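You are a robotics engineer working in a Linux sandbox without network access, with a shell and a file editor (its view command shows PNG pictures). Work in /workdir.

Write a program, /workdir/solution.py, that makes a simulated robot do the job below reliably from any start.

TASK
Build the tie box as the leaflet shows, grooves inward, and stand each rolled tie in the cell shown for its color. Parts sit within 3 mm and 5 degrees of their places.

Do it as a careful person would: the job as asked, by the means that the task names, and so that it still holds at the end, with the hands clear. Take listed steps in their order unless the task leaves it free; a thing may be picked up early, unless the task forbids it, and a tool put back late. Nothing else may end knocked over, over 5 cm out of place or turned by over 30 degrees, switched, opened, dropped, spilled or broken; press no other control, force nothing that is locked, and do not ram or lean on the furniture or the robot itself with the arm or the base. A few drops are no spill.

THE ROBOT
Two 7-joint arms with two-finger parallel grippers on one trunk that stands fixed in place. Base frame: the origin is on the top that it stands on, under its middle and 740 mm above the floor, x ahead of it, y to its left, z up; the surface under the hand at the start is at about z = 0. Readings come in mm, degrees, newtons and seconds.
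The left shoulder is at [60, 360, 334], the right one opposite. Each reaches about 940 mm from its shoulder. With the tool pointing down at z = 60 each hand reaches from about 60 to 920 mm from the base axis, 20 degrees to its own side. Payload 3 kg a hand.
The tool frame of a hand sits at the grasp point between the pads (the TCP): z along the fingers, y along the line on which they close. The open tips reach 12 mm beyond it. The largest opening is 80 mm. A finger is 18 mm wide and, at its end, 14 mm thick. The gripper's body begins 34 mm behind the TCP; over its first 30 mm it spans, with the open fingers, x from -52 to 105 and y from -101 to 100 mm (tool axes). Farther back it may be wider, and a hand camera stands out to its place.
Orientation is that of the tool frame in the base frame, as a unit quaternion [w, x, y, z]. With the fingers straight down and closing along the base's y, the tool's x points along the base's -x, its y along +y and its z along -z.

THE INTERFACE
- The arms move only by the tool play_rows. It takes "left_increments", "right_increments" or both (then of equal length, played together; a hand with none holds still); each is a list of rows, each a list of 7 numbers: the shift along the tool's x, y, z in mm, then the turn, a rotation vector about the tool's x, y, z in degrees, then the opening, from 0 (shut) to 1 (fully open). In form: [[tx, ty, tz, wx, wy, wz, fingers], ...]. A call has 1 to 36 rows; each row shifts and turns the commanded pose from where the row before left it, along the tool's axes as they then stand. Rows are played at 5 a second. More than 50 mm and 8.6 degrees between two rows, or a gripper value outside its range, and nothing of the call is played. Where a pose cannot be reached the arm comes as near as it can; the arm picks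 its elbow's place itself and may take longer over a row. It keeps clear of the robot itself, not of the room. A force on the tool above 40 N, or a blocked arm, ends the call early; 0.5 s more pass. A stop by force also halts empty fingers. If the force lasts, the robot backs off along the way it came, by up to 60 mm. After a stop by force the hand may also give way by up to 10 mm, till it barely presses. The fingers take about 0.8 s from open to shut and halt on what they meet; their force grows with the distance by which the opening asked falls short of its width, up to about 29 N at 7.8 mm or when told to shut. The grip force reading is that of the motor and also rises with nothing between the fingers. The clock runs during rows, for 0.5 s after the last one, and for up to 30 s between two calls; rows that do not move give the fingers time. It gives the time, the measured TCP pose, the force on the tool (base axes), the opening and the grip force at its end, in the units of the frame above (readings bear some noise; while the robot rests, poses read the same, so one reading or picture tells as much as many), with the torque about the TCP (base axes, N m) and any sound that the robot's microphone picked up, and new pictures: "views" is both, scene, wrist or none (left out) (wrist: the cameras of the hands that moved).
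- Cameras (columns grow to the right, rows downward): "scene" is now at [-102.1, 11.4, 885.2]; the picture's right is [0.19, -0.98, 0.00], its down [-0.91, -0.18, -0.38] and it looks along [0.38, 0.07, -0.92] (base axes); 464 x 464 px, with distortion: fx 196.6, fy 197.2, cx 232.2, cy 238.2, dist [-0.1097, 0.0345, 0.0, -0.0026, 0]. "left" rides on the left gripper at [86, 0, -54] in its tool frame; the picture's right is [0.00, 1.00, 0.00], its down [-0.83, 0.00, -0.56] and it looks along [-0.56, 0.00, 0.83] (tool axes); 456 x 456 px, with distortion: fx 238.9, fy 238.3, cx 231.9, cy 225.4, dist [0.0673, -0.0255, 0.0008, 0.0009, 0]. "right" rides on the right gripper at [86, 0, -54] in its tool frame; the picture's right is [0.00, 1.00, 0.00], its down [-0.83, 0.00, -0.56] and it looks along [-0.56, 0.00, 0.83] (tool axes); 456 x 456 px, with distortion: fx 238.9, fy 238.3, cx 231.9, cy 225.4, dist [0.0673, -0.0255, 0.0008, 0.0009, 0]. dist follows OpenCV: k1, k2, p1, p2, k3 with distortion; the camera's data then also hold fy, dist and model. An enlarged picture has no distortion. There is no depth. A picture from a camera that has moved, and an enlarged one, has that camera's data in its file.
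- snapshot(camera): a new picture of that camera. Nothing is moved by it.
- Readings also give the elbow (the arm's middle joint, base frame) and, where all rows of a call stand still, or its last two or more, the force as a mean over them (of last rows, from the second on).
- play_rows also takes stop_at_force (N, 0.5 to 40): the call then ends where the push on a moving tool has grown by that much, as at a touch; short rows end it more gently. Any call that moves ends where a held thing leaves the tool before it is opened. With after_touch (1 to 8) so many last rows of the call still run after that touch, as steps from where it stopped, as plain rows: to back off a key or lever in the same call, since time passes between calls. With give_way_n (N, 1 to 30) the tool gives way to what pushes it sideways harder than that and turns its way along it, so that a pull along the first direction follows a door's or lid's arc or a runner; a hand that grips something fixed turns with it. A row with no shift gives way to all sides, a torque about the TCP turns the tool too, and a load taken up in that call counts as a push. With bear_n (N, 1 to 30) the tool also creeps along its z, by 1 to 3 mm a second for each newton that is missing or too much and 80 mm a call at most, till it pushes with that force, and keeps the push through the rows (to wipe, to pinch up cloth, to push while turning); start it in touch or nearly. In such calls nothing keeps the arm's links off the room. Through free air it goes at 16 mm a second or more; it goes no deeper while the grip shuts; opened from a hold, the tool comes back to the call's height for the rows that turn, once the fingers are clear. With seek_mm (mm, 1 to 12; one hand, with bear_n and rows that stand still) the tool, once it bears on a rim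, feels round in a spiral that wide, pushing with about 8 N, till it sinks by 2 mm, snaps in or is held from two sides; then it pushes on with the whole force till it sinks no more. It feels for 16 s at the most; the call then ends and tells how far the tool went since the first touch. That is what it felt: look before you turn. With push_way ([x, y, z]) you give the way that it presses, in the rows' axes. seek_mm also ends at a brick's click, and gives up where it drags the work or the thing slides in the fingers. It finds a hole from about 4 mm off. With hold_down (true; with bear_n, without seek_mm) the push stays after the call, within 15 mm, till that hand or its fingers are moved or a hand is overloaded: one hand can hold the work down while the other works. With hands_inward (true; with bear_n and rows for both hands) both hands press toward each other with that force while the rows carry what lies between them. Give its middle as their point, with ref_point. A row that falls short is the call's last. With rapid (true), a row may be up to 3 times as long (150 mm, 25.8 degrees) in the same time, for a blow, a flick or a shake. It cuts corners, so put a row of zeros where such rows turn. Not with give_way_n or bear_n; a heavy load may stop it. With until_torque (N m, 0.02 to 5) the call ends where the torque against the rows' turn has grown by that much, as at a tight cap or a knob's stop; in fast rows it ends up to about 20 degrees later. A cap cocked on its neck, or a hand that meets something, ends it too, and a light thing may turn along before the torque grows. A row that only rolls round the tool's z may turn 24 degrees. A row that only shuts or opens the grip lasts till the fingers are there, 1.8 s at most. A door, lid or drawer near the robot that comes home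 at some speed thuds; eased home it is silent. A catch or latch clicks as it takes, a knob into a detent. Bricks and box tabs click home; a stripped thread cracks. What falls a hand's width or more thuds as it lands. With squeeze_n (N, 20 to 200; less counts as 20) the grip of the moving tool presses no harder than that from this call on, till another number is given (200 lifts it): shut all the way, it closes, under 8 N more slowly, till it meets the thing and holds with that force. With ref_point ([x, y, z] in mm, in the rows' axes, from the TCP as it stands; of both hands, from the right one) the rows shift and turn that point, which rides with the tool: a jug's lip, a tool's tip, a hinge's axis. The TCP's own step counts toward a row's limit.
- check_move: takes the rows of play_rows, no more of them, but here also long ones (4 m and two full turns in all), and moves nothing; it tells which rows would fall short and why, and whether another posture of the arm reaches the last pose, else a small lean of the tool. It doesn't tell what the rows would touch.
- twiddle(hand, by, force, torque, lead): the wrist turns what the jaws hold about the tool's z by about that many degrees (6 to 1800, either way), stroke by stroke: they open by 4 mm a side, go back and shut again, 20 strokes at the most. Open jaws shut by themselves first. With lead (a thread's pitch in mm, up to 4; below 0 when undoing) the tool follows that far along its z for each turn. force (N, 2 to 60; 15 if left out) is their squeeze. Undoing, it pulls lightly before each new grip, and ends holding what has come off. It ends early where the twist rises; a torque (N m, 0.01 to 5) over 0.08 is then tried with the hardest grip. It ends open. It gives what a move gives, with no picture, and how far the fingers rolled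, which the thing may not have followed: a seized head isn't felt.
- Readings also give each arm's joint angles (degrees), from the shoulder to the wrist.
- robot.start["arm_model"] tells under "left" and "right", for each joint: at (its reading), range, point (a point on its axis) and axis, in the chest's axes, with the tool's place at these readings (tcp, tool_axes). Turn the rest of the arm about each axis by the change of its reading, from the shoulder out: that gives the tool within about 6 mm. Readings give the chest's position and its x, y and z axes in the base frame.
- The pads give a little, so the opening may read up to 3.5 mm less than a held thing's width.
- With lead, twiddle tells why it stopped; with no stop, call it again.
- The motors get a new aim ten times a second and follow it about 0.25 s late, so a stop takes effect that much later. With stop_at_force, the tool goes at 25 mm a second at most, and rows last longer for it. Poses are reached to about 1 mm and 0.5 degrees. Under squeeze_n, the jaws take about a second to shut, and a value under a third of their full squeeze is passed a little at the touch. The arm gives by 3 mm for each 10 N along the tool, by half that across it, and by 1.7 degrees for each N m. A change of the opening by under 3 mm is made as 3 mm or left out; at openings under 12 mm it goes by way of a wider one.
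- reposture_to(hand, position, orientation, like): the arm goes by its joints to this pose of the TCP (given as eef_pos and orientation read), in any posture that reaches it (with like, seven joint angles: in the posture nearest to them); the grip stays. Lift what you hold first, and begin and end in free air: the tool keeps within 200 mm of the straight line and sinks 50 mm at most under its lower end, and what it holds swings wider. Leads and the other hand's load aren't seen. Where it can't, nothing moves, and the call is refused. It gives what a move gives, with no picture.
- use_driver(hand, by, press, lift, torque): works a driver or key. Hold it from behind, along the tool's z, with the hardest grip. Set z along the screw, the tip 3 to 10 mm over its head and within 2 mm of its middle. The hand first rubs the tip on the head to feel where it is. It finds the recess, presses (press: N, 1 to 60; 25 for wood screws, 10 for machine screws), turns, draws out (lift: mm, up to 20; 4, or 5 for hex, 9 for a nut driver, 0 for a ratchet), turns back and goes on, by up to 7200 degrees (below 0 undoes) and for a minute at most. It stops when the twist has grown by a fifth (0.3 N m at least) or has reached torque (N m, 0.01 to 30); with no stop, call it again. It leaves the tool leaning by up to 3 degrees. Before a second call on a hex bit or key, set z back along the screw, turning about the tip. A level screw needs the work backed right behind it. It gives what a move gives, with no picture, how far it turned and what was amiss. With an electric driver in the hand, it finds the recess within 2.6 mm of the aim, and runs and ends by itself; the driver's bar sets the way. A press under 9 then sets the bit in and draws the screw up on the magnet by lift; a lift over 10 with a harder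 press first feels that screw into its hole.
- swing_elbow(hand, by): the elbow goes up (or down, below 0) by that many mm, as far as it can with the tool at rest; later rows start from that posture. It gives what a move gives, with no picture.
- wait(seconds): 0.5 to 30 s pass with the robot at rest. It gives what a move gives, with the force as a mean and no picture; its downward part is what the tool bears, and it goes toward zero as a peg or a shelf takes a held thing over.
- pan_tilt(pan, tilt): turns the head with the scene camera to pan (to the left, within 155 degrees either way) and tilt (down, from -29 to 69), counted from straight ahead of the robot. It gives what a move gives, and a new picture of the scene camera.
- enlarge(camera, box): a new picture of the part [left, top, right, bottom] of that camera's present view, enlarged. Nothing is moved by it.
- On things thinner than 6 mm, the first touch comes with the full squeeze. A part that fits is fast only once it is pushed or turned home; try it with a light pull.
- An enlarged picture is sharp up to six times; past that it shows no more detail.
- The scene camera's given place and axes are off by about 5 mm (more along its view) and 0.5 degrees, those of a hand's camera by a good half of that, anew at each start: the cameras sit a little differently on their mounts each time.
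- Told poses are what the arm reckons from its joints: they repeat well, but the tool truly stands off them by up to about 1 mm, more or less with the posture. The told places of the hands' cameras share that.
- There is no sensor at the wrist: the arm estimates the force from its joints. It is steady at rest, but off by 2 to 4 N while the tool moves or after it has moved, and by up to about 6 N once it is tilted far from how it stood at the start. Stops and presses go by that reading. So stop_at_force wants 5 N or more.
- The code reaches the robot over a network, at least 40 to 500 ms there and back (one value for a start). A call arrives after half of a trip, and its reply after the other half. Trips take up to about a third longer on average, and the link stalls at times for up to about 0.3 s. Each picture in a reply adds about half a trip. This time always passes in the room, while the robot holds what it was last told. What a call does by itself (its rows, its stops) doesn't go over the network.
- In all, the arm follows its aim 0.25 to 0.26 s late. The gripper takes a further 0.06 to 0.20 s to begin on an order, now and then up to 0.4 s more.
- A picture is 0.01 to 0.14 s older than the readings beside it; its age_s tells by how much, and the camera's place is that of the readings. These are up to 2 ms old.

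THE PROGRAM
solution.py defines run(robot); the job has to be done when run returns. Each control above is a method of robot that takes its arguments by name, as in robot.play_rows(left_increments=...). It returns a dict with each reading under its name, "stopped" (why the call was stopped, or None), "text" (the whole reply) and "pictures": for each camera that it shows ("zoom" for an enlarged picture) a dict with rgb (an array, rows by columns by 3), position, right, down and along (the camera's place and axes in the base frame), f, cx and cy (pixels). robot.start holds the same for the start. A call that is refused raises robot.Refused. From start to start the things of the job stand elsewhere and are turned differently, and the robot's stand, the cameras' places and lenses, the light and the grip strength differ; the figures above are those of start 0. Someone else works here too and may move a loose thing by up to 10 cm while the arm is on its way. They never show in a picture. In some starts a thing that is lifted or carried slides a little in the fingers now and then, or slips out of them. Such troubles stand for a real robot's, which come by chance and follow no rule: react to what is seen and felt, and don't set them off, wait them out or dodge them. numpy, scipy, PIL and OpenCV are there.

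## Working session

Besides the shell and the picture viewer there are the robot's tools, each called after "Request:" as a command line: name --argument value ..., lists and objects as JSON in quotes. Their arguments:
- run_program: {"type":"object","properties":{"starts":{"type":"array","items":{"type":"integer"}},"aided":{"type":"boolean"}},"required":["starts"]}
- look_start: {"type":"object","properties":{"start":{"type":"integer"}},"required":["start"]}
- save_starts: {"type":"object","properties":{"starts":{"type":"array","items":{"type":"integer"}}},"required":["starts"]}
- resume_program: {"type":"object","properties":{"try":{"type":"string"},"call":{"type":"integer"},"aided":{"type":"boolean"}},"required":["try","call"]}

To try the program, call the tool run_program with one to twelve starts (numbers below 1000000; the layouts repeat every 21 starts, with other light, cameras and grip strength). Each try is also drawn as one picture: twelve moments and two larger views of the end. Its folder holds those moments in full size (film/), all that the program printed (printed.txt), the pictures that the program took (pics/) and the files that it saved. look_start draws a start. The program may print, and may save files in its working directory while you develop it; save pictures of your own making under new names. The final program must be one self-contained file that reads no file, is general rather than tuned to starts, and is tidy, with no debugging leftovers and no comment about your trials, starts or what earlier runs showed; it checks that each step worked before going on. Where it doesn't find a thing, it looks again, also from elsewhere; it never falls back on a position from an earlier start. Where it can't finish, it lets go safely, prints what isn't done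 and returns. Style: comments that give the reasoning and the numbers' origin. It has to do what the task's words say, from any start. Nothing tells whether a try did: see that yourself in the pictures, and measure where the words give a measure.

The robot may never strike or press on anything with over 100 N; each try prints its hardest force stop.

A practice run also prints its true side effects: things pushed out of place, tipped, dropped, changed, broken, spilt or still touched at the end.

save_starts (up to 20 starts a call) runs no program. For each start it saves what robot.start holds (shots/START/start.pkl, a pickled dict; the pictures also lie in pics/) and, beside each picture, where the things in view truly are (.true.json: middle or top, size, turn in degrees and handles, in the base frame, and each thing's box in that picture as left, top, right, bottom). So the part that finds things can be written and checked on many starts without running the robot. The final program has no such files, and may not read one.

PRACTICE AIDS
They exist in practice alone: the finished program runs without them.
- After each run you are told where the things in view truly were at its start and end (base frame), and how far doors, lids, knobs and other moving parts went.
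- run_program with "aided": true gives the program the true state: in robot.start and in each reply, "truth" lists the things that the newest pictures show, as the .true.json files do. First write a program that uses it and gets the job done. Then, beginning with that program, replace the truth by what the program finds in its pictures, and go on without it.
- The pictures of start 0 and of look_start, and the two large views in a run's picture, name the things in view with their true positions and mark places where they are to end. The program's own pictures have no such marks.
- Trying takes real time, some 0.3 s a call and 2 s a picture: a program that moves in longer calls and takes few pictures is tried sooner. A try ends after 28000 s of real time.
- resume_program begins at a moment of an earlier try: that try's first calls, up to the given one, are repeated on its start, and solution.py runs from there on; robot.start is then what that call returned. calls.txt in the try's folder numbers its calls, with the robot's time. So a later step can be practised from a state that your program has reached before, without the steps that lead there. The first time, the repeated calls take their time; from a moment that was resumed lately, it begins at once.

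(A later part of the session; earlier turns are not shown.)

```bash
cd /workdir && cat src/a_head.py src/b_arm.py
```

```text
"""Builds the tie box of the leaflet and stands the six ties in their cells.

All lengths are in mm and all angles in degrees.  Poses are 4 x 4 matrices in the robot's base frame.
"""
import copy
import functools
import itertools
import re

import cv2
import numpy as np
from scipy.optimize import least_squares, linear_sum_assignment
from scipy.signal import fftconvolve
from scipy.spatial.transform import Rotation


class Trouble(Exception):
    """A step did not work; the caller looks again and retries, or gives up."""


# ---------------------------------------------------------------------------------------------- poses

def rot(axis, angle):
    """Rotation matrices about axis 0, 1 or 2, for one angle or an array of them."""
    a = np.radians(angle)
    i, j = (axis + 1) % 3, (axis + 2) % 3
    R = np.zeros(np.shape(a) + (3, 3))
    R[..., axis, axis] = 1
    R[..., i, i] = R[..., j, j] = np.cos(a)
    R[..., j, i] = np.sin(a)
    R[..., i, j] = -np.sin(a)
    return R


def frame(position=(0, 0, 0), R=np.eye(3)):
    T = np.eye(4)
    T[:3, :3], T[:3, 3] = R, position
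    return T


def upright(x, y, z=0, yaw=0):
    return frame((x, y, z), rot(2, yaw))


def raised(T, dz):
    return frame((0, 0, dz)) @ T


def inv(T):
    return frame(-T[:3, :3].T @ T[:3, 3], T[:3, :3].T)


def apply(T, points):
    return np.asarray(points, float) @ T[:3, :3].T + T[:3, 3]


def motion(v):
    """The pose of a shift v[:3] and a rotation vector v[3:]."""
    return frame(v[:3], Rotation.from_rotvec(v[3:], degrees=True).as_matrix())


def difference(A, B):
    """Shift and rotation vector that lead from pose A to pose B, in A's axes."""
    D = inv(A) @ B
    return np.r_[D[:3, 3], Rotation.from_matrix(D[:3, :3]).as_rotvec(degrees=True)]


def yaw_of(T):
    return np.degrees(np.arctan2(T[1, 0], T[0, 0]))


def level(T, z=0):
    return upright(T[0, 3], T[1, 3], z, yaw_of(T))


def tilt_of(T):
    return np.degrees(np.arccos(np.clip(T[2, 2], -1, 1)))


def norm(v):
    return np.linalg.norm(v, axis=-1)


class Solid:
    """A box of half sizes `half` round `pose`, its upright edges rounded by `radius` (so also a cylinder)."""

    def __init__(self, pose, half, radius=0):
        self.pose, self.half, self.radius = pose, np.array(half, float), radius

    def moved(self, T):
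        return Solid(T @ self.pose, self.half, self.radius)

    def distance(self, points):
        d = np.abs((points - self.pose[:3, 3]) @ self.pose[:3, :3]) - self.half
        a, b = d[..., 0] + self.radius, d[..., 1] + self.radius
        side = np.hypot(np.maximum(a, 0), np.maximum(b, 0)) + np.minimum(np.maximum(a, b), 0) - self.radius
        return np.hypot(np.maximum(side, 0), np.maximum(d[..., 2], 0)) + np.minimum(np.maximum(side, d[..., 2]), 0)

    def entry(self, eye, points, grow):
        """At what share of the way from the eye to each point the solid, grown by `grow`, is met; infinite if never.

        Round solids count as octagons.
        """
        axes, half = self.pose[:3, :3], self.half + grow
        if self.radius:
            axes = np.c_[axes, axes[:, :2] @ [[1, 1], [1, -1]] / 2 ** .5]
            half = np.r_[half, [(self.half[:2].sum() - 2 * self.radius) / 2 ** .5 + self.radius + grow] * 2]
        start, way = ((eye - self.pose[:3, 3]) @ axes)[:, None], axes.T @ (points - eye).T + 1e-9
        t0, t1 = (-half[:, None] - start) / way, (half[:, None] - start) / way
        enter, leave = np.minimum(t0, t1).max(0), np.maximum(t0, t1).min(0)
        return np.where((enter < leave) & (leave > 0), enter, np.inf)

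    def hides(self, eye, points, grow):
        return self.entry(eye, points, grow) < 1


def block(xs, ys, zs, radius=0):
    """The solid between the given bounds."""
    bounds = np.array([xs, ys, zs], float)
    return Solid(frame(bounds.mean(1)), np.abs(bounds[:, 1] - bounds[:, 0]) / 2, radius)


# ---------------------------------------------------------------------------------------------- the arms

# Link lengths as robot.start["arm_model"] gives them; the left arm is the mirror image of the right one.
UPPER_ARM = np.array([82.5, 0, 316])
FOREARM = np.array([-82.5, 0, 384])
WRIST_TO_TCP = np.array([-88., 0, 207])
FINGERS_DOWN = np.diag([-1., 1, -1])

# The links as spheres (x, y, z, radius), sized from side views of one arm taken by the other hand's camera.
# Each entry: the joint whose axes they turn with, the point they hang from, the spheres.
LINKS = [
    (0, 'shoulder', [(0, y, 0, 60) for y in (-65, 0, 65)] + [(0, y, -70, 56) for y in (-30, 30)]),
    (2, 'shoulder', [(0, 0, 75, 66), (0, 0, 140, 58), (0, 0, 200, 58), (35, 0, 260, 70)]),
    (3, 'elbow', [(0, -55, 0, 58), (0, 55, 0, 58), (-45, 0, 45, 68), (-82, 0, 105, 58), (-82, 0, 165, 56)]),
    (4, 'wrist', [(0, 45, -165, 44), (0, 72, -110, 40), (0, 78, -55, 42), (0, 68, 0, 50)]),
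    (5, 'wrist', [(0, -5, 0, 52), (-45, 0, 15, 48), (-88, 0, -48, 44), (-88, 0, 0, 46), (-88, 0, 45, 46)]),
]
LINK_RADII = np.array([sphere[3] for _, _, spheres in LINKS for sphere in spheres], float)
# The robot stops its arms short of each other; by these spheres it keeps 27 mm, and 48 mm beside the forearm.
BERTHS = np.array([15] * 15 + [36] * 3 + [15] * 5)
SHOULDER_SPHERES = slice(0, 5)
INNER_SPHERES = slice(0, 9)        # shoulder and upper arm, which the folded wrist and the hand can meet
OUTER_SPHERES = slice(14, None)    # from the middle of the forearm to the wrist
GRIPPER = np.array(
    [(0, 0, -135, 46), (0, -70, -125, 26), (0, 70, -125, 26)]                                   # flange, knob, cable
    + [(0, y, z, 22) for y in np.linspace(-80, 80, 7) for z in (-56, -88)]                      # body
    + [(-43, -9, -52, 10), (-43, 9, -52, 10), (-40, 0, -68, 17)]                                # box on its back
    + [(93, 0, -63, 18), (65, 0, -77, 9), (42, 0, -86, 9)], float)                              # camera and stalk


def hand_spheres(width):
    """The gripper with its fingers at that opening, in the tool frame."""
    finger = [(3, 7, 5, 7), (-3, 7, 5, 7), (0, 8, -3, 8), (0, 14, -14, 9), (0, 17, -26, 10)]
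    return np.vstack([GRIPPER, [(x, side * (width / 2 + y), z, r) for x, y, z, r in finger for side in (-1, 1)]])


def hand_blocks(width):
    """What of the gripper can hide things from its own camera, in the tool frame."""
    blocks = [block((-23, 23), (-103, 103), (-110, -33))]
    for side in (-1, 1):
        for half, y0, y1, z0, z1 in (9.5, 0, 15, -6, 12), (10.5, 4, 20, -14, -5), (11.5, 9, 26, -34, -14):
            blocks.append(block((-half, half), (side * (width / 2 + y0), side * (width / 2 + y1)), (z0, z1)))
    return blocks


class Arm:
    """Kinematics of one arm.  Postures are arrays of seven joint angles, or stacks of them."""

    def __init__(self, name, start):
        model = start['arm_model'][name]
        self.side = 1 if name == 'left' else -1
        self.mirror = np.array([1, -self.side, 1])
        self.shoulder = np.array(start['chest position']) + model['point'][0]
        self.limits = np.array(model['range'])
        self.refused = np.zeros((0, 7))    # postures that the robot would not take, or to which no way was found

    def chain(self, q):
        R, axes = np.eye(3), []
        for joint in range(7):
            R = R @ rot(1 if joint % 2 else 2, q[..., joint])
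            axes.append(R)
        elbow = axes[2] @ UPPER_ARM
        return axes, {'shoulder': 0 * elbow, 'elbow': elbow, 'wrist': elbow + axes[3] @ FOREARM}

    def tool(self, q):
        axes, points = self.chain(q)
        T = np.zeros(q.shape[:-1] + (4, 4))
        T[..., :3, :3] = axes[6] * self.mirror * self.mirror[:, None]
        T[..., :3, 3] = self.shoulder + (points['wrist'] + axes[5] @ WRIST_TO_TCP) * self.mirror
        T[..., 3, 3] = 1
        return T

    def link_centres(self, q):
        axes, points = self.chain(q)
        centres = [points[origin][..., None, :] + np.array(spheres, float)[:, :3] @ np.swapaxes(axes[joint], -1, -2)
                   for joint, origin, spheres in LINKS]
        return self.shoulder + np.concatenate(centres, -2) * self.mirror

    def slack(self, q):
        """How far each joint is from the nearer end of its range."""
        return np.minimum(q - self.limits[:, 0], self.limits[:, 1] - q)

    def postures(self, T, step=3):
        """All postures that put the tool at T, one set for every `step` degrees of the last joint.

        That joint fixes the wrist's place; the distance from the shoulder then gives the elbow's bend,
        and the direction of the shoulder as the wrist sees it gives the two other wrist joints.
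        """
        q7 = np.arange(*self.limits[6], step)
        R6 = T[:3, :3] * self.mirror * self.mirror[:, None] @ rot(2, -q7)
        wrist = (T[:3, 3] - self.shoulder) * self.mirror - R6 @ WRIST_TO_TCP
        a, b = norm(UPPER_ARM), norm(FOREARM)
        bent = np.arctan2(UPPER_ARM[0], UPPER_ARM[2]) - np.arctan2(FOREARM[0], FOREARM[2])
        found = []
        with np.errstate(invalid='ignore'):
            q4 = np.degrees(np.arccos((norm(wrist) ** 2 - a * a - b * b) / (2 * a * b)) + bent)
            v = UPPER_ARM @ rot(1, q4) + FOREARM
            u = np.einsum('nji,nj->ni', R6, wrist)
            sine = -u[:, 1] / v[:, 0]
            for cosine in np.sqrt(1 - sine ** 2), -np.sqrt(1 - sine ** 2):
                q5 = np.degrees(np.arctan2(sine, cosine))
                q6 = (np.degrees(np.arctan2(v[:, 0] * cosine, v[:, 2]) - np.arctan2(u[:, 0], u[:, 2])) + 90) % 360 - 90
                R3 = R6 @ rot(1, -q6) @ rot(2, -q5) @ rot(1, -q4)
                for s in (1, -1):
                    q1 = np.degrees(np.arctan2(s * R3[:, 1, 2], s * R3[:, 0, 2]))
                    q2 = s * np.degrees(np.arccos(R3[:, 2, 2]))
                    q3 = np.degrees(np.arctan2(s * R3[:, 2, 1], -s * R3[:, 2, 0]))
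                    found.append(np.c_[q1, q2, q3, q4, q5, q6, q7])
            found = np.vstack(found)
            return found[self.slack(found).min(1) > 3]

    def follow(self, q, poses):
        """The postures that least joint motion gives along a line of tool poses, much as the robot picks them."""
        path = []
        for T in poses:
            for _ in range(3):
                here = self.tool(q + np.vstack([np.zeros(7), 0.01 * np.eye(7)]))
                moves = inv(here[0]) @ np.concatenate([T[None], here[1:]])
                # 3 mm of shift count as much as one degree of turn.
                v = np.c_[moves[:, :3, 3] / 3, Rotation.from_matrix(moves[:, :3, :3]).as_rotvec(degrees=True)]
                J = v[1:].T / 0.01
                q = q + J.T @ np.linalg.solve(J @ J.T + 1e-4 * np.eye(6), v[0])
            path.append(q if norm(v[0]) < 1 else q * np.nan)

    def strain(self, q):
        """A cost that prefers the elbow up over the line from shoulder to wrist and all joints off their ends."""
        axes, points = self.chain(q)
        swing = np.degrees(np.abs(np.arcsin(axes[3][..., 2, 1])))
        flipped = np.maximum(np.abs(q[..., 2]) - 70, 0) + np.maximum(np.abs(q[..., 4]) - 70, 0)
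        low = np.maximum(150 - points['elbow'][..., 2], 0)
        return 0.5 * swing + 0.5 * flipped + 0.2 * low + 3 * np.maximum(14 - self.slack(q), 0).sum(-1)

    def foot(self):
        """The arm's fixed column and its mounting plate."""
        return [solid.moved(frame((*self.shoulder[:2], 0))) for solid in (
            block((-58, 58), (-58, 58), (0, 230), 58), block((-150, 68), (-70, 70), (0, 100), 66),
            block((-160, 76), (-92, 92), (0, 20), 70))]

    def preserve(self):
        """The room round the foot that the robot keeps the other arm out of: mainly a box, with 10 mm to spare."""
        return [solid.moved(frame((*self.shoulder[:2], 0))) for solid in (
            block((-68, 68), (-68, 68), (0, 230), 68), block((-165, 79), (-87, 87), (0, 149)),
            block((-100, 100), (-75, 75), (0, 149), 75))]

    def unlike(self, q, others):
        """Under 1 if the posture, or the tool pose that it gives, is much like one of the others."""
        if not len(others):
            return np.full(q.shape[:-1], 1e3)
        joints = np.abs(q[..., None, :6] - others[:, :6]).max(-1) / 8
        D = self.tool(q)[..., None, :3, :] - self.tool(others)[:, :3]
        tool = np.maximum(norm(D[..., 3]) / 20, np.abs(D[..., :3]).max((-1, -2)) / np.radians(25))
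        return np.minimum(joints, tool).min(-1)


# The scene camera's mast: a drum, a platform on it, and a pole that leans back by 11 degrees.
MAST = [block((-48, 48), (-48, 48), (0, 60), 48), block((-36, 36), (-36, 36), (0, 88), 20),
        block((-110, 74), (-23, 23), (86, 106)),
        block((-17, 17), (-17, 17), (0, 800), 12).moved(frame((-2, 0, 104), rot(1, -11)))]

# An arm that reached over the camera's head or round the mast's back would not find its way there.
BEHIND_THE_MAST = [block((-190, -50), (-60, 60), (820, 1500)), block((-1000, -110), (-5, 5), (0, 1500))]

ARM_GAP = 12     # least distance of the arm from anything; its spheres are good to about half of that
HAND_GAP = 1.5   # least distance of the fingers from what stands beside the thing that they take


class Space:
    """Tells how freely one arm can stand and move among the things, with what its hand holds."""

    def __init__(self, arm, things, body, other_arm, width, load=None):
        self.arm, self.things, self.body, self.other_arm = arm, things, body, other_arm
        self.hand, self.shunned = hand_spheres(width), arm.refused
        self.load = np.zeros((0, 4)) if load is None else load

    @staticmethod
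    def gap(centres, radii, solids):
        gaps = np.full(centres.shape[:-2], 1e3)
        if centres.shape[-2]:
            low, high = centres.reshape(-1, 3).min(0), centres.reshape(-1, 3).max(0)
            for solid in solids:
                at = solid.pose[:3, 3]
                if norm(at - np.clip(at, low, high)) < norm(solid.half) + radii.max() + 60:
                    gaps = np.minimum(gaps, (solid.distance(centres) - radii).min(-1))
        return gaps

    @staticmethod
    def sphere_gap(centres, radii, others, other_radii):
        squares = ((centres ** 2).sum(-1)[..., None] + (others ** 2).sum(-1)[..., None, :]
                   - 2 * centres @ np.swapaxes(others, -1, -2))
        return (np.sqrt(np.abs(squares)) - radii[:, None] - other_radii).min((-1, -2))

    def tool_spheres(self, T, with_load):
        spheres = np.vstack([self.hand, self.load]) if with_load else self.hand
        return spheres[:, :3] @ np.swapaxes(T[..., :3, :3], -1, -2) + T[..., None, :3, 3], spheres[:, 3]

    def hand_gap(self, T, with_load=True):
        """Distance of the hand at the pose or poses T from the things on the table."""
        return self.gap(*self.tool_spheres(T, with_load), self.things)

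    def arm_gap(self, q):
        """Distance of the links from everything, and of the hand from the robot itself."""
        links = self.arm.link_centres(q)
        hand, hand_radii = self.tool_spheres(self.arm.tool(q), True)
        moving = slice(SHOULDER_SPHERES.stop, None)
        outer = np.concatenate([links[..., OUTER_SPHERES, :], hand], -2)
        outer_radii = np.r_[LINK_RADII[OUTER_SPHERES], hand_radii]
        whole, whole_radii = np.concatenate([links, hand], -2), np.r_[LINK_RADII + BERTHS, hand_radii + 10]
        return np.min([
            self.gap(links[..., moving, :], LINK_RADII[moving], self.things + self.body),
            self.gap(hand, hand_radii, self.body) + 6,    # the hand's shape is known better
            self.gap(outer, outer_radii, self.arm.foot()),
            self.sphere_gap(outer, outer_radii, links[..., INNER_SPHERES, :], LINK_RADII[INNER_SPHERES]),
            self.sphere_gap(hand, hand_radii, links[..., 12:17, :], LINK_RADII[12:17]) + 10,
            self.sphere_gap(whole, whole_radii, self.other_arm[:, :3], self.other_arm[:, 3]),
            ARM_GAP + 100 * (self.arm.unlike(q, self.shunned) - 1)], axis=0)

    def best_postures(self, T, count, near=None):
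        """Up to `count` clearly different, clear postures for the tool pose T, with their costs, best first."""
        q = self.arm.postures(T)
        cost = self.arm.strain(q)
        if near is not None and len(q):
            cost = cost + 0.1 * np.abs(q - near).max(1)
        order = np.argsort(cost)[:60]
        q, cost = q[order], cost[order]
        if len(q):
            gap = self.arm_gap(q)
            cost = np.where(gap > ARM_GAP, cost + 1.5 * np.maximum(35 - gap, 0), np.inf)
        chosen = []
        for i in np.argsort(cost):
            if np.isfinite(cost[i]) and len(chosen) < count and all(np.abs(q[i] - c).max() > 15 for _, c in chosen):
                chosen.append((cost[i], q[i]))
        return chosen

    def way_down(self, T, lift):
        """How to come to the tool pose T along a line from `lift` higher up: (cost, posture there, pose there).

        The line is as steep as the pads' plane allows, or else it runs along the fingers.
        The cost is infinite if neither is possible.
        """
        if T[2, 2] > -.2 or self.hand_gap(T, with_load=False) < HAND_GAP:
            return np.inf, None, None
        steepest = (0, 0, 1) - T[2, 1] * T[:3, 1]
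        for penalty, way in (0, steepest / max(steepest[2], .7)), (20, -T[:3, 2] / max(-T[2, 2], .7)):
            line = np.array([frame(way * lift * share) @ T for share in (1, .66, .33, 0)])
            gap = self.hand_gap(line, with_load=False).min()
            if gap < HAND_GAP or self.gap(*self.tool_spheres(line, False), self.body).min() + 6 < ARM_GAP:
                continue
            options = []
            for _, q in self.best_postures(line[0], 3):
                path = np.vstack([q, self.arm.follow(q, line[1:])])
                if np.isfinite(path).all() and self.arm.slack(path).min() > 3:
                    arm_gap = self.arm_gap(path).min()
                    if arm_gap > ARM_GAP:
                        cost = self.arm.strain(path).max() + 1.5 * max(35 - arm_gap, 0) + 3 * max(10 - gap, 0)
                        options.append((cost + penalty + 60 * abs(T[2, 1]), q, line[0]))
            if options:
                return min(options, key=lambda option: option[0])
        return np.inf, None, None

    def free_line(self, a, b, arm_gap, hand_gap):
        q = np.linspace(a, b, int(np.abs(b - a).max() / 1.5) + 2)
        return all(self.hand_gap(self.arm.tool(part)).min() > hand_gap and self.arm_gap(part).min() > arm_gap
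                   for part in (q[::6], q))

    def arc(self, start, goal, height, inward):
        """Postures that lead the tool round the shoulder, with its lowest point at `height` or more.

        The arc is drawn in by the share `inward` at its middle.  Points of it that the arm cannot reach are left out.
        """
        tools = self.arm.tool(np.array([start, goal]))
        centres, radii = self.tool_spheres(tools, True)
        lows = (centres[..., 2] - radii).min(1)
        a, b = (tools[:, :2, 3] - self.arm.shoulder[:2]) @ (1, 1j)
        path = [start]
        for share in np.linspace(0, 1, int(max(np.abs(goal - start).max() / 35, abs(b - a) / 140)) + 2):
            even = start + share * (goal - start)
            T = self.arm.tool(even)
            centres, radii = self.tool_spheres(T, True)
            at = a * (b / a) ** share * (1 - inward * np.sin(np.pi * share))
            T[:2, 3] = self.arm.shoulder[:2] + (at.real, at.imag)
            T[2, 3] += max(height, np.interp(share, (0, 1), lows)) - (centres[:, 2] - radii).min()
            q = self.arm.postures(T, 1.5)
            q = q[np.argsort(norm(q - even) + norm(q - path[-1]))[:30]]
            if len(q) and norm(q[0] - even) < 90 and (0 < share < 1 or norm(T[:3, 3] - tools[:, :3, 3]).min() > 10):
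                path.append(q[np.argmin(np.arange(len(q)) + 3 * np.maximum(30 - self.arm_gap(q), 0))])
        return path[1:] + [goal]

    def route(self, start, goal):
        """Postures from start to goal between which all joints can turn evenly without touching anything, or None.

        A part is carried just high enough to clear the ties, so that it does not fall far if it slips.
        """
        ends = np.array([start, goal])
        self.shunned = self.shunned[self.arm.unlike(self.shunned, ends) > 1.3]
        room = np.array([self.arm_gap(ends).min(), self.hand_gap(self.arm.tool(ends)).min()]) - 4
        for margins in (25, 25), (ARM_GAP, 10):
            def free(a, b):
                return self.free_line(a, b, *np.minimum(room, margins))

            if not len(self.load) and free(start, goal):
                return [goal]
            for height, inward in itertools.product((85, 115, 160, 230, 320), (0, .15, -.15, .3, -.4)):
                path = self.arc(start, goal, height, inward)
                if all(map(free, [start] + path, path)):
                    return path
            path = self.detour(start, goal, free)
            if path:
                return path
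        return None

    def route_back(self, trail, goal):
        """A route that first leaves a narrow place the way the arm came, as far as that is still free."""
        back = [b for _, b in itertools.takewhile(lambda ends: self.free_line(*ends, 5, 5), zip(trail[::-1], trail[-2::-1]))]
        onward = back and self.route(back[-1], goal)
        return onward and back + onward

    def detour(self, start, goal, free):
        """Grows a tree of postures from either end till they meet; stepping aside means mostly going up and over.

        The first branches lead the tool straight away, since chance hardly finds the way out of a narrow place.
        """
        random = np.random.default_rng(0)
        trees = [[[start]], [[goal]]]
        for tree, way in itertools.product(trees, np.vstack([(0, 0, 1), ring(circle(1, 8), (0, .7))])):
            branch = tree[0]
            for q in self.arm.follow(branch[0], [frame(way * mm) @ self.arm.tool(branch[0]) for mm in (40, 80, 130, 190)]):
                if not (self.arm.slack(q).min() > 3 and free(branch[-1], q)):
                    break
                branch = branch + [q]
                tree.append(branch)
        for attempt in range(1500):
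            tree, other = trees[attempt % 2], trees[1 - attempt % 2]
            spread = 10 + attempt / 15
            aim = start + random.random() * (goal - start) + spread * random.normal((0, -.5, 0, -1, 0, 1.2, 0), 1)
            aim = np.clip(aim, self.arm.limits[:, 0] + 8, self.arm.limits[:, 1] - 8)
            branch = min(tree, key=lambda path: norm(path[-1] - aim))
            aim = branch[-1] + (aim - branch[-1]) * min(1, random.choice((8, 20, 45)) / np.abs(aim - branch[-1]).max())
            if not free(branch[-1], aim):
                continue
            tree.append(branch + [aim])
            meeting = min(other, key=lambda path: norm(path[-1] - aim))
            if free(aim, meeting[-1]):
                path = (tree[-1] + meeting[::-1])[::-1 if attempt % 2 else 1]
                short = [0]
                while short[-1] < len(path) - 1:
                    short.append(next(j for j in range(len(path) - 1, short[-1], -1)
                                      if j == short[-1] + 1 or free(path[short[-1]], path[j])))
                return [path[j] for j in short[1:]]
        return None
```

```bash
cd /workdir && cat src/c_hand.py src/d_things.py src/f_plan.py
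```

```text
# ---------------------------------------------------------------------------------------------- cameras and hands

class Picture:
    """An undistorted picture with the pose of the camera that took it."""

    def __init__(self, data, correction=np.eye(4), green=None):
        self.rgb, self.green = np.asarray(data['rgb'], np.float32), green
        self.f, self.centre = data['f'], np.array([data['cx'], data['cy']])
        self.told = frame(data['position'], Rotation.from_matrix(np.c_[data['right'], data['down'], data['along']]).as_matrix())
        self.pose = self.told @ correction
        self.gradients = None
        self.spheres, self.screens = np.zeros((0, 4)), []    # what of the robot was in view

    @property
    def eye(self):
        return self.pose[:3, 3]

    def pixels(self, points):
        p = (points - self.eye) @ self.pose[:3, :3]
        return self.centre + self.f * p[..., :2] / np.maximum(p[..., 2:], 1)

    def on_level(self, pixels, z):
        """The points at height z that the pixels show."""
        xy = (np.asarray(pixels, float) - self.centre) / self.f
        rays = xy @ self.pose[:3, :2].T + self.pose[:3, 2]
        return self.eye + rays * (z - self.eye[2]) / np.minimum(rays[..., 2:], -1e-3)

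    def ground(self, step):
        """The points of the table's plane that every step-th pixel shows."""
        return self.on_level(lattice(*[np.arange(0, len(self.rgb), step)] * 2, [0])[:, 1::-1], 0)

    def colours(self):
        """log(red / green), log(blue / green) and log(brightness) for each pixel."""
        logs = np.log(cv2.GaussianBlur(self.rgb, (0, 0), 1) + 3)
        return np.dstack([logs[..., 0] - logs[..., 1], logs[..., 2] - logs[..., 1], logs.mean(-1)])

    def inside(self, pixels, border=2):
        return ((pixels > border) & (pixels < np.array(self.rgb.shape[1::-1]) - 1 - border)).all(-1)

    @staticmethod
    def sample(image, pixels):
        """The image's values at an array of pixels of any shape."""
        count = pixels.size // 2
        rows = np.resize(pixels.astype(np.float32), (count // 1024 + 1, 1024, 2))    # remap takes no longer rows
        values = cv2.remap(image, rows, None, cv2.INTER_LINEAR, borderMode=cv2.BORDER_REPLICATE)
        return values.reshape(-1, *image.shape[2:])[:count].reshape(pixels.shape[:-1] + image.shape[2:])


class Camera:
    """Takes enlarged pictures, which are sharper than the whole view and free of distortion."""

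    def __init__(self, robot, name):
        self.robot, self.name = robot, name
        self.view = Picture(robot.start['pictures'][name])
        self.lens = robot.start['pictures'][name].get('dist', np.zeros(5))
        self.correction = np.eye(4)    # from the told pose of the camera to its true one
        # How this camera shows the table's pale green: the commonest colour like it on the middle of the table.
        colours = self.view.colours()[::4, ::4, :2].reshape(-1, 2)[(np.abs(self.view.ground(4)[:, :2] - (300, 80)) < (330, 480)).all(1)]
        choices = lattice(np.arange(-.3, -.03, .02), np.arange(-.3, -.05, .02), [0])[:, :2]
        self.green = max(choices, key=lambda choice: np.maximum(.05 - norm(colours - choice), 0).sum())

    def shoot(self, points=None, told=None):
        """A picture of the smallest square that holds the points; `told` is the camera's pose if it has moved."""
        size = len(self.view.rgb)
        low, side = np.zeros(2), size
        if told is not None:
            self.view.told = told
        if points is not None:
            self.view.pose = self.view.told @ self.correction
            xy = np.clip((self.view.pixels(np.asarray(points, float)) - self.view.centre) / self.view.f, -1.3, 1.3)
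            r2 = (xy ** 2).sum(-1, keepdims=True)
            uv = np.clip(self.view.centre + self.view.f * xy * (1 + self.lens[0] * r2 + self.lens[1] * r2 ** 2), 0, size)
            side = np.clip(np.ptp(uv, axis=0).max() + 6, size / 6, size)    # nothing is gained beyond six times
            low = np.clip((uv.min(0) + uv.max(0) - side) / 2, 0, size - side)
        box = [int(v) for v in (*low, *(np.floor(low) + int(side)))]
        return Picture(self.robot.enlarge(camera=self.name, box=box)['pictures']['zoom'], self.correction, self.green)


CAMERA = np.array([86., 0, -54])    # where a hand's camera sits in the tool frame


class Hand:
    """One arm with its gripper and camera.  Keeps track of the commanded pose, from which all rows count."""

    def __init__(self, robot, name):
        self.robot, self.name = robot, name
        self.arm = Arm(name, robot.start)
        self.camera = Camera(robot, name)
        self.read(robot.start)
        self.aim, self.opening, self.posture = self.pose, 80, None
        self.mount, self.shots = frame(CAMERA, self.pose[:3, :3].T @ self.camera.view.told[:3, :3]), 1
        self.trail = []                     # the postures by which the arm has come since it last stood in the open
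        self.held, self.span = None, 0      # the thing in the jaws, and its width between the pads
        # Its pose in the tool frame: now, before it turned between the pads, and before it slid there.
        self.in_hand = self.gripped = self.taken = None
        self.slope_error = None    # how far it seems turned in the pictures when it is not
        # At rest the arm stands folded and high.  The left one turns well aside; a wall keeps the right one from that.
        self.rest = np.array([-110, -20, 0, 125, 0, 80, 0.] if name == 'left' else [-5, -36, 0, 135, 0, 80, 0.])

    def read(self, reply):
        w, *xyz = reply[self.name + '_orientation']
        self.pose = frame(reply[self.name + '_eef_pos'], Rotation.from_quat([*xyz, w]).as_matrix())
        self.q = np.array(reply[self.name + '_joint angles'])
        self.width = reply[self.name + '_width']
        self.force = np.array(reply[self.name + '_wrist_force'])
        self.stopped, self.text = reply['stopped'], reply['text']

    def spheres(self, q):
        hand = hand_spheres(self.width)
        return np.vstack([np.c_[self.arm.link_centres(q), LINK_RADII], np.c_[apply(self.arm.tool(q), hand[:, :3]), hand[:, 3]]])

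    def shoot(self, points=None):
        """A picture.  The readings tell the tool's place better than it does, but it tells the axes more finely."""
        picture = self.camera.shoot(points, self.pose @ self.mount)
        picture.told[:3, 3] = apply(self.pose, CAMERA)
        picture.pose = picture.told @ self.camera.correction
        self.shots += 1
        self.mount = self.mount @ motion(difference(self.pose @ self.mount, picture.told) / self.shots)
        self.pose = picture.told @ inv(self.mount)
        return picture

    def rows(self, poses, step):
        """Rows that lead in straight lines through the poses, at most `step` mm each."""
        rows, at = [], self.aim
        for goal in poses:
            v, start = difference(at, goal), at
            count = int(max(norm(v[:3]) / step, norm(v[3:]) / min(8, step / 3))) + 1
            for i in range(1, count + 1):
                to = start @ motion(v * i / count)
                rows.append([*map(float, difference(at, to)), self.opening / 80])
                at = to
        return rows

    def move(self, *poses, step=20, **options):
        """Goes through the poses; False if it ended at a touch that `stop_at_force` asked for."""
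        rows = self.rows(poses, step)
        self.aim, self.posture = poses[-1], None
        for first in range(0, len(rows), 36):
            self.read(self.robot.play_rows(**{self.name + '_increments': rows[first:first + 36]}, **options))
            short = re.findall(r'short by ([\d.]+) mm and ([\d.]+) degrees', self.text)
            if self.stopped or short:
                self.aim = self.pose
            if self.stopped and options and re.search('as was asked|passed its limit', self.stopped):
                return False
            if self.stopped and 'left the tool' in self.stopped and not self.held:    # no news, or none for this hand
                return self.move(*poses, step=step, **options)
            if self.stopped:
                raise Trouble(f'the {self.name} arm was stopped: {self.stopped}')
            if short and norm(difference(self.pose, poses[-1])) > 3:
                self.arm.refused = np.vstack([self.arm.refused, self.q])
                raise Trouble(f'the {self.name} arm cannot go there')
        return True

    def feel_down(self):
        """Bears down and feels round in a small spiral till the held part sinks, then pushes it on."""
        self.read(self.robot.play_rows(**{self.name + '_increments': [[0] * 6 + [self.opening / 80]] * 3},
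                                       bear_n=7, seek_mm=2, push_way=(-self.pose[2, :3]).tolist()))
        self.aim = self.pose

    def trim(self, share):
        """Lets later moves make up for a share of the distance by which the hand has missed its aim."""
        self.aim = self.aim @ motion(share * difference(self.aim, self.pose))

    def grip(self, opening):
        self.opening = float(np.clip(opening, 13, 80)) if opening else 0    # narrower ones go by way of a wide one
        self.move(self.aim, self.aim)

    def reposture(self, q, depth=0):
        """Turns the joints evenly to q, in parts short enough for the robot to take the direct way."""
        self.posture = None
        for part in np.linspace(self.q, q, int(np.abs(q - self.q).max() / (70, 22)[depth]) + 2)[1:]:
            T = self.arm.tool(part)
            x, y, z, w = Rotation.from_matrix(T[:3, :3]).as_quat()
            try:
                self.read(self.robot.reposture_to(hand=self.name, position=T[:3, 3].tolist(),
                                                  orientation=[float(v) for v in (w, x, y, z)], like=part.tolist()))
            except self.robot.Refused as refusal:
                if depth == 1:
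                    self.arm.refused = np.vstack([self.arm.refused, part])
                    raise Trouble(f'the {self.name} arm cannot go there: {refusal}') from None
                self.reposture(part, depth + 1)
            self.aim = self.pose if self.stopped else T
            if self.stopped and 'left the tool' in self.stopped and not self.held:
                self.reposture(part, depth)
            if self.stopped:
                raise Trouble(f'the {self.name} arm was stopped: {self.stopped}')

    def hold(self, thing, pose, span):
        self.held, self.span, self.slope_error = thing, span, None
        self.in_hand = self.gripped = self.taken = pose

    def has_lost_its_part(self):
        return self.held and self.width < self.span - 4    # the pads give by up to 3.5 mm

    def settle(self):
        """Lets the arm come to rest, since a picture is older than the pose that is told with it."""
        self.read(self.robot.wait(seconds=.7))


# ---------------------------------------------------------------------------------------------- the things

def loop(points):
    """The edges of a closed polygon."""
    points = np.asarray(points, float)
    return np.stack([points, np.roll(points, -1, 0)], 1)


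def prism(outline, axis, low, high):
    """The edges of an outline that is drawn out along an axis."""
    ends = [np.insert(np.array(outline, float), axis, at, 1) for at in (low, high)]
    return np.vstack([loop(ends[0]), loop(ends[1]), np.stack(ends, 1)])


def rectangle(half_x, half_y, notches=(), depth=0):
    """A rectangle round the origin, with notches 6 mm wide in its +y side."""
    cuts = [(x + dx, half_y - dy) for x in sorted(notches, reverse=True) for dx, dy in ((3, 0), (3, depth), (-3, depth), (-3, 0))]
    return np.array([(-half_x, -half_y), (half_x, -half_y), (half_x, half_y), *cuts, (-half_x, half_y)], float)


def flat(outline, z):
    return loop(np.insert(np.array(outline, float), 2, z, 1))


def circle(radius, count=24):
    return radius * rot(2, np.arange(count) * 360 / count)[:, :2, 0]


def lattice(xs, ys, zs):
    return np.array(list(itertools.product(xs, ys, zs)), float)


class Shape:
    """What a kind of thing looks like, in its own frame: z up from the middle of its foot.

    hull: the solids that a hand must avoid.  blocks: finer ones that tell which of its own edges are hidden.
    marks: (colour, weight, points); points in it should show its colour, those round it (weight < 0) should not.
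    """

    def __init__(self, hull, edges, marks=(), blocks=None, turns=(0,)):
        self.hull, self.edges, self.marks, self.blocks, self.turns = hull, edges, marks, blocks or hull, turns
        self.half = hull[0].half
        self.height = 2 * self.half[2]
        self.size = norm(edges[..., :2]).max()
        self.thickness, self.round, self.long = 2 * self.half[1], bool(hull[0].radius), self.half[0] > 30
        self.middle = frame((0, 0, self.half[2]))

    def resting(self, R):
        """The pose on the table, with the middle over the origin, after quarter turns R."""
        return frame((0, 0, np.abs(R[2]) @ self.half), R) @ inv(self.middle)

    def outline(self, eye):
        """The shape with only those of its edges that bound it as it is seen from a point in its own frame."""
        middles = self.edges.mean(1)
        aside = np.cross(middles - eye, self.edges[:, 1] - middles)
        hits = [np.isfinite(self.hull[0].entry(eye, middles + mm * aside / norm(aside)[:, None], 0)) for mm in (.05, -.05)]
        return Shape(self.hull, self.edges[~(hits[0] & hits[1])])

    def turned_over(self, pose, R):
        """The pose after a turn R about the middle."""
        return pose @ self.middle @ frame(R=R) @ inv(self.middle)


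def board(length, thickness, height, colour, edges):
    along = np.linspace(-length / 2 + 5, length / 2 - 5, 12)
    marks = [(colour, 1, lattice(along, [0], [height - 4])), (colour, -.3, lattice([-length / 2 - 12, length / 2 + 12], [0], [height - 4]))]
    return Shape([block((-length / 2, length / 2), (-thickness / 2, thickness / 2), (0, height))], edges, marks)


def wall(length, grooves):
    return board(length, 9, 50, 'red wood', prism(rectangle(length / 2, 4.5, grooves, 3), 2, 0, 50))


def divider(length, slots, way):
    """Its slots reach half way through, from the top (way 1) or from below (way -1)."""
    return board(length, 5, 46, 'pale wood', prism(rectangle(length / 2, 23, slots, 23) * (1, way) + (0, 23), 1, -2.5, 2.5))


def cylinder(radius, height, marks):
    return Shape([block((-radius, radius), (-radius, radius), (0, height), radius)],
                 np.vstack([flat(circle(radius), 0), flat(circle(radius), height)]), marks)


def core(radius, zs):
    return np.array([(x, y, z) for x, y in [(0, 0), *circle(radius, 8)] for z in zs])


def ring(outline, zs):
    return np.array([(x, y, z) for x, y in outline for z in zs])


# The kit's sizes, measured in close pictures.  Every groove, slot and socket is 1 mm wider than what goes into it.
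FLOOR = 18                   # top of the base
PEG = np.array([108.5, 73])  # the pegs stand at the four mirror images of this point; the walls run between them
PITCH = 71                   # from one cell to the next
PEGS = lattice((-1, 1), (-1, 1), [0])[:, :2] * PEG
PLATE = lattice(range(-28, 29, 4), [-87], [FLOOR + 1])    # the brass plate marks the front

POST = Shape(
    [block((-12, 12), (-12, 12), (0, 60))],
    prism([(-12, -12), (12, -12), (12, -5), (6, -5), (6, 5), (12, 5), (12, 12), (5, 12), (5, 6), (-5, 6), (-5, 12), (-12, 12)], 2, 0, 60),
    [('post', 1, core(7, (6, 30, 54))), ('post', -.7, ring(circle(28, 12), (6, 54)))],
    [block(xs, ys, (0, 60)) for xs, ys in (((-12, 6), (-12, 6)), ((-12, 12), (-12, -5)), ((-12, -5), (-12, 12)), ((5, 12), (5, 12)))])
POST_END_FOR_END = rot(2, 90) @ rot(0, 180)    # leaves its grooves where they were
BOARDS = {'long wall': wall(204, (-PITCH / 2, PITCH / 2)), 'short wall': wall(133, (0,)),
          'long divider': divider(213, (-PITCH / 2, PITCH / 2), 1), 'cross divider': divider(142, (0,), -1)}
TIES = {colour: cylinder(26, 75, [(colour, 1, core(18, (10, 40, 70))), (colour, -.7, ring(circle(40, 12), (10, 70)))])
        for colour in ('red', 'blue', 'yellow', 'green', 'purple', 'white')}
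BASE = Shape(
    [block((-126.5, 126.5), (-91, 91), (0, FLOOR))] + [block((x - 4, x + 4), (y - 4, y + 4), (0, 32)) for x, y in PEGS],
    np.vstack([flat(rectangle(126.4, 90.8), FLOOR - .4), flat(rectangle(103, 67.5), FLOOR + 1)]),
    [('dark wood', .5, np.vstack([lattice(range(-90, 91, 12), (-76, 76), [FLOOR]), lattice((-119, -112, 112, 119), range(-56, 57, 12), [FLOOR])])),
     ('felt', .5, lattice(range(-96, 97, 16), range(-60, 61, 15), [FLOOR])),
     ('dark wood', -.5, np.vstack([lattice(range(-120, 121, 12), (-104, -58, 58, 104), [FLOOR]), lattice((-140, -94, 94, 140), range(-56, 57, 12), [FLOOR])]))],
    turns=range(-180, 0, 4))

# The rack holds the boards side by side, 36 mm apart and 8 mm over the table.
RACKED = [(name, upright(0, 36 * (i - 3), 8)) for i, name in enumerate(
    ['cross divider'] * 2 + ['short wall'] * 2 + ['long divider'] + ['long wall'] * 2)]
RACK = Shape([block((-42, 42), (-131, 131), (0, 22))], np.vstack([apply(T, BOARDS[name].edges) for name, T in RACKED]),
             [(colour, weight / 7, apply(T, points)) for name, T in RACKED for colour, weight, points in BOARDS[name].marks],
             [BOARDS[name].hull[0].moved(T) for name, T in RACKED] + [block((-42, 42), (-131, 131), (0, 22))], range(-180, 180, 4))

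# The leaflet is an A3 sheet that leans back by 30 degrees; SHEET leads from its frame to that of its face.
SHEET = frame((0, 0, 1), rot(0, 60))
LEAFLET = Shape(
    [block((-220, 220), (0, 305), (-6, 6)).moved(T @ SHEET) for T in (np.eye(4), upright(0, 300, 0, 180))],
    apply(SHEET, np.vstack([flat(rectangle(212, 149) + (0, 149), 0), flat(rectangle(48, 34.5) + (102, 45), 0)])),
    [('white', 1, apply(SHEET, lattice((-200, -170, -30, 0, 30, 170, 200), (10, 40, 70), [0]))),
     ('white', -.6, lattice(range(-200, 201, 25), [-14], [0])), ('white', -.4, apply(SHEET, lattice((-228, 228), (10, 40, 70), [0])))],
    [block((-213, 213), (0, 300), (-6, 0)).moved(SHEET)], range(-130, -49, 4))
PLAN = SHEET @ frame((102, 45, 0))    # the view from above, drawn at a scale of 0.38
PLAN_SCALE = 0.38

# The spray can is no part of the job, but it is tall and as yellow as one of the ties.
CAN = cylinder(28, 210, [('yellow', .7, core(14, (15, 55, 95, 135))), ('teal', .6, core(14, (185,))),
                         ('yellow', -.3, ring(circle(48, 12), (15, 95)))])

LOOSE = {**{colour + ' tie': (shape, 1) for colour, shape in TIES.items()}, 'corner post': (POST, 4)}    # shape and number
KIT = {**LOOSE, **{name: (shape, [other for other, _ in RACKED].count(name)) for name, shape in BOARDS.items()}}


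class Thing:
    def __init__(self, name, shape, pose):
        self.name, self.shape, self.pose = name, shape, pose
        self.place = None     # once it is in the box: where it should be, in the base's frame
        self.seat = None      # and where it was seen to be

    @property
    def solids(self):
        return [solid.moved(self.pose) for solid in self.shape.hull]

    @property
    def fallen(self):
        return tilt_of(self.pose) > 6

    @property
    def spot(self):
        return (self.pose @ self.shape.middle)[:2, 3]

    def corners(self, margin=0):
        """The corners of a box round it, with a margin at the sides."""
        points, grow = self.shape.edges.reshape(-1, 3), margin * (1 - np.abs(self.pose[2, :3]))
        return apply(self.pose, lattice(*np.c_[points.min(0) - grow, points.max(0) + grow]))


def together(things, origin):
    """One shape for things that stand together, in the frame `origin`."""
    parts = [(thing.shape, inv(origin) @ thing.pose) for thing in things]
    return Shape([solid.moved(T) for shape, T in parts for solid in shape.hull],
                 np.vstack([apply(T, shape.edges) for shape, T in parts]),
                 [(colour, weight / len(parts), apply(T, points)) for shape, T in parts for colour, weight, points in shape.marks],
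                 [solid.moved(T) for shape, T in parts for solid in shape.blocks], range(-180, 180, 4))


# ---------------------------------------------------------------------------------------------- planning

LET_GO = 6               # how much wider than a part the jaws open to leave it
HANDOVER_OPENING = 26    # leaves 8 mm to each side of a board that the other hand holds
HANDS_APART = 82         # along that board, which leaves 36 mm between the grippers


def turned(T, angles):
    return [T @ upright(0, 0, 0, angle) for angle in angles]


def same_poses(shape, pose):
    """The poses in which the part looks and serves the same as in this one."""
    if shape.round:
        return turned(pose, range(0, 360, 15))
    return turned(pose, (0, 180) if shape.half[1] < 3 else (0,))    # dividers have no inner side


def most_like(shape, pose, other):
    """The one of them that is turned most like the other pose."""
    return min(same_poses(shape, pose), key=lambda same: norm(difference(other, same)[3:]))


@functools.cache
def grips(shape):
    """Ways to hold a part, best first: (cost, pose of the tool in the part's frame).

    The hand may lean about the line on which it closes, so the pads still lie flat; that lets it reach beside
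    the mast and close to its own shoulder.  At a positive lean the camera's side is the higher one.
    """
    found = []
    for lean in 0, 10, 20, 30, 40, 50, -10, -18:
        cost = abs(lean) * (.8 if lean > 0 else 1.5) + max(lean - 30, 0)
        # A board creeps between the pads unless they lie on it with all their corners.
        height = shape.height - (10 if shape.long else 9 - 6 * np.sin(np.radians(abs(lean))))
        if shape.round:
            places = [(0, 0, 0)]
        elif shape is POST:
            places = [(0, 0, yaw) for yaw in range(0, 360, 90)]
        else:
            # A board's end is measured best straight below the camera, and has to be in its view.
            below = (rot(1, lean) @ CAMERA)[0]
            ends = np.arange(86, 30, -14)
            places = [(.4 * abs(end - below) + .5 * max(abs(shape.half[0] - end) - 20, 0), side * (end - shape.half[0]), 90 - 90 * side)
                      for end in np.r_[ends, ends[0] + 14] for side in (1, -1)
                      if (end * np.cos(np.radians(lean)) < CAMERA[0] + 1 if lean >= 0 else end < 80)]
        found += [(cost + more, frame((x, 0, height), rot(2, yaw) @ FINGERS_DOWN @ rot(1, lean))) for more, x, yaw in places]
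    return sorted((grip for grip in found if (shape.hull[0].distance(apply(grip[1], GRIPPER[:, :3])) > GRIPPER[:, 3]).all()),
                  key=lambda grip: grip[0])


def rescue_grips(shape):
    """More ways to hold a part, for one that has fallen.

    A board that leans is taken by its faces, askew if need be, and swings into line as the jaws shut.  One that lies
    is taken by its edges, where that leaves room for the other hand to take it over.
    A post or tie is taken from the side and turned about the line on which the jaws close.  The gripper clears the
    table at leans from -45 to 74 degrees, so one grip serves for a quarter turn; the last ones only lay it down anew.
    """
    if not shape.long:
        top = shape.height - 13
        return [(cost, frame((0, 0, height), rot(2, yaw) @ FINGERS_DOWN @ rot(1, lean)) @ frame((0, 0, -5 if shape is POST else -1)))
                for cost, lean, height in ((20, 68, top), (30, 62, top), (30, -40, top), (40, -45, top), (50, 74, top), (40, 45, top),
                                           (170, 90, shape.half[2]), (170, -90, shape.half[2]), (180, 90, 10), (180, -90, 10),
                                           (190, 115, 13), (190, 138, 13), (190, -112, 13))
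                for yaw in range(0, 360, 360 if shape.round else 90)]
    found, last = [], shape.half[0] - 12
    for x, yaw, lean in itertools.product(np.linspace(-last, last, round(last / 8)), (0, 180), (0, -15, 15, 30)):
        cost, R = 20 + abs(lean) + abs(x) / 5, rot(2, yaw) @ rot(1, lean)
        found += [(cost + abs(roll) + 3 * up, frame((x, 0, shape.height - 9 + up), rot(0, roll + 180) @ R))
                  for roll in (0, -25, 25) for up in (0, 11)]
        if HANDS_APART - abs(x) < last:
            found += [(cost + 30, frame((x, face * (13.7 + abs(lean) / 12 - shape.half[1]), shape.half[2]), rot(0, 90 * face) @ R))
                      for face in (1, -1)]
    return found


def span(shape, grip):
    """The part's width between the pads."""
    return 2 * np.abs(grip[:3, 1]).round() @ shape.half


def opening(shape, grip):
    """How far the jaws open to take a part; the boards stand too close in the rack for more."""
    askew = np.sqrt(max(1 - np.abs(grip[:3, 1]).max() ** 2, 0))
    return span(shape, grip) + (7 if span(shape, grip) < 10 else 14) + 26 * askew


def load_spheres(shape, pose):
    """Spheres that hold a part at that pose."""
    radius = max(13, shape.half[1] * 1.25)
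    xs = np.linspace(-1, 1, int(shape.half[0] / 10) + 1) * (shape.half[0] - 8) if shape.long else [0]
    centres = apply(pose, lattice(xs, [0], np.linspace(radius - 4, shape.height + 4 - radius, 3)))
    return np.c_[centres, np.full(len(centres), radius)]


def best_way(space, shape, pose, grip, lift=None):
    """The best way down to a part at that pose, or at one that serves the same, followed by that pose."""
    lift = lift or (shape.height + 14 if shape.long else 55)    # a board has to clear the tops of the others
    return min(((*space.way_down(same @ grip, lift), same) for same in same_poses(shape, pose)), key=lambda way: way[0])


class Move:
    """A plan to carry a part: the hand, its grip, the poses from and to, and the ways down to both."""

    def __init__(self, cost=np.inf, hand=None, grip=None, source=None, target=None, pick=None, place=None):
        self.cost, self.hand, self.grip, self.source, self.target = cost, hand, grip, source, target
        self.pick, self.place = pick, place


class Table:
    """What stands where, and how the arms can get at it."""

    def __init__(self, hands):
        self.hands = hands
        self.things = []
        self.room = []         # the walls
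        self.kept_free = []    # where nothing may be put down

    def other(self, hand):
        return self.hands[1 - self.hands.index(hand)]

    def solids(self, *but):
        return [solid for thing in self.things if thing not in but for solid in thing.solids]

    def hiders(self, *but):
        """The same with what the hands hold."""
        return self.solids(*but) + [solid.moved(hand.pose @ hand.in_hand) for hand in self.hands
                                    if hand.held and hand.held not in but for solid in hand.held.shape.hull]

    def space(self, hand, width, but=(), load=None, other=None):
        """The space for one arm while the other stands at rest, or as the spheres `other` tell."""
        idle = self.other(hand)
        top = block((-300, 1000), (-1000, 1000), (-50, 0))
        return Space(hand.arm, self.hiders(hand.held, *but) + [top], MAST + idle.arm.preserve() + self.room,
                     idle.spheres(idle.rest) if other is None else other, width, load)

    def plan(self, thing, targets, but=()):
        """The best move of the thing to each of the targets, as if the things `but` were not there."""
        shape, moves = thing.shape, [Move() for _ in targets]
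        for hand in self.hands:
            for cost, grip in grips(shape):
                if cost + 5 >= max(move.cost for move in moves):
                    break
                taking, leaving = (self.space(hand, width, [thing, *but]) for width in (opening(shape, grip), span(shape, grip) + LET_GO))
                pick = best_way(taking, shape, thing.pose, grip)
                for i, target in enumerate(targets):
                    if cost + pick[0] + 5 < moves[i].cost:
                        place = best_way(leaving, shape, target, grip, 92 if shape.round else 72 if shape.long else 55)
                        if cost + pick[0] + place[0] < moves[i].cost:
                            moves[i] = Move(cost + pick[0] + place[0], hand, grip, pick[3], place[3], pick[1:3], place[1:3])
        return moves

    def approach(self, grasps, width, but, lift=55):
        """The easiest of the tool poses `grasps`, given as (cost, pose): the hand (or None), the pose and the way down."""
        best = np.inf, None, None, (None, None)
        for hand in self.hands:
            space = self.space(hand, width, but)
            for cost, grasp in grasps:
                if cost + 5 < best[0]:
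                    more, *way = space.way_down(grasp, lift)
                    best = min(best, (cost + more, hand, grasp, way), key=lambda option: option[0])
        return best[1:]


# The leaflet's steps 2 to 6: the places in the base's frame, all with the grooves inward.
STEPS = [
    ('corner post', [upright(x * PEG[0], y * PEG[1], FLOOR, yaw) for x, y, yaw in ((-1, -1, 0), (1, -1, 90), (1, 1, 180), (-1, 1, 270))]),
    ('long wall', [upright(0, -PEG[1], FLOOR, 0), upright(0, PEG[1], FLOOR, 180)]),
    ('short wall', [upright(PEG[0], 0, FLOOR, 90), upright(-PEG[0], 0, FLOOR, 270)]),
    ('long divider', [upright(0, 0, FLOOR)]),
    ('cross divider', [upright(x * PITCH / 2, 0, FLOOR, 90) for x in (-1, 1)])]
# Steps 7 and 8: the back row of cells, then the front row.
CELLS = [upright(x * PITCH, y * PITCH / 2, FLOOR) for y in (1, -1) for x in (-1, 0, 1)]
```

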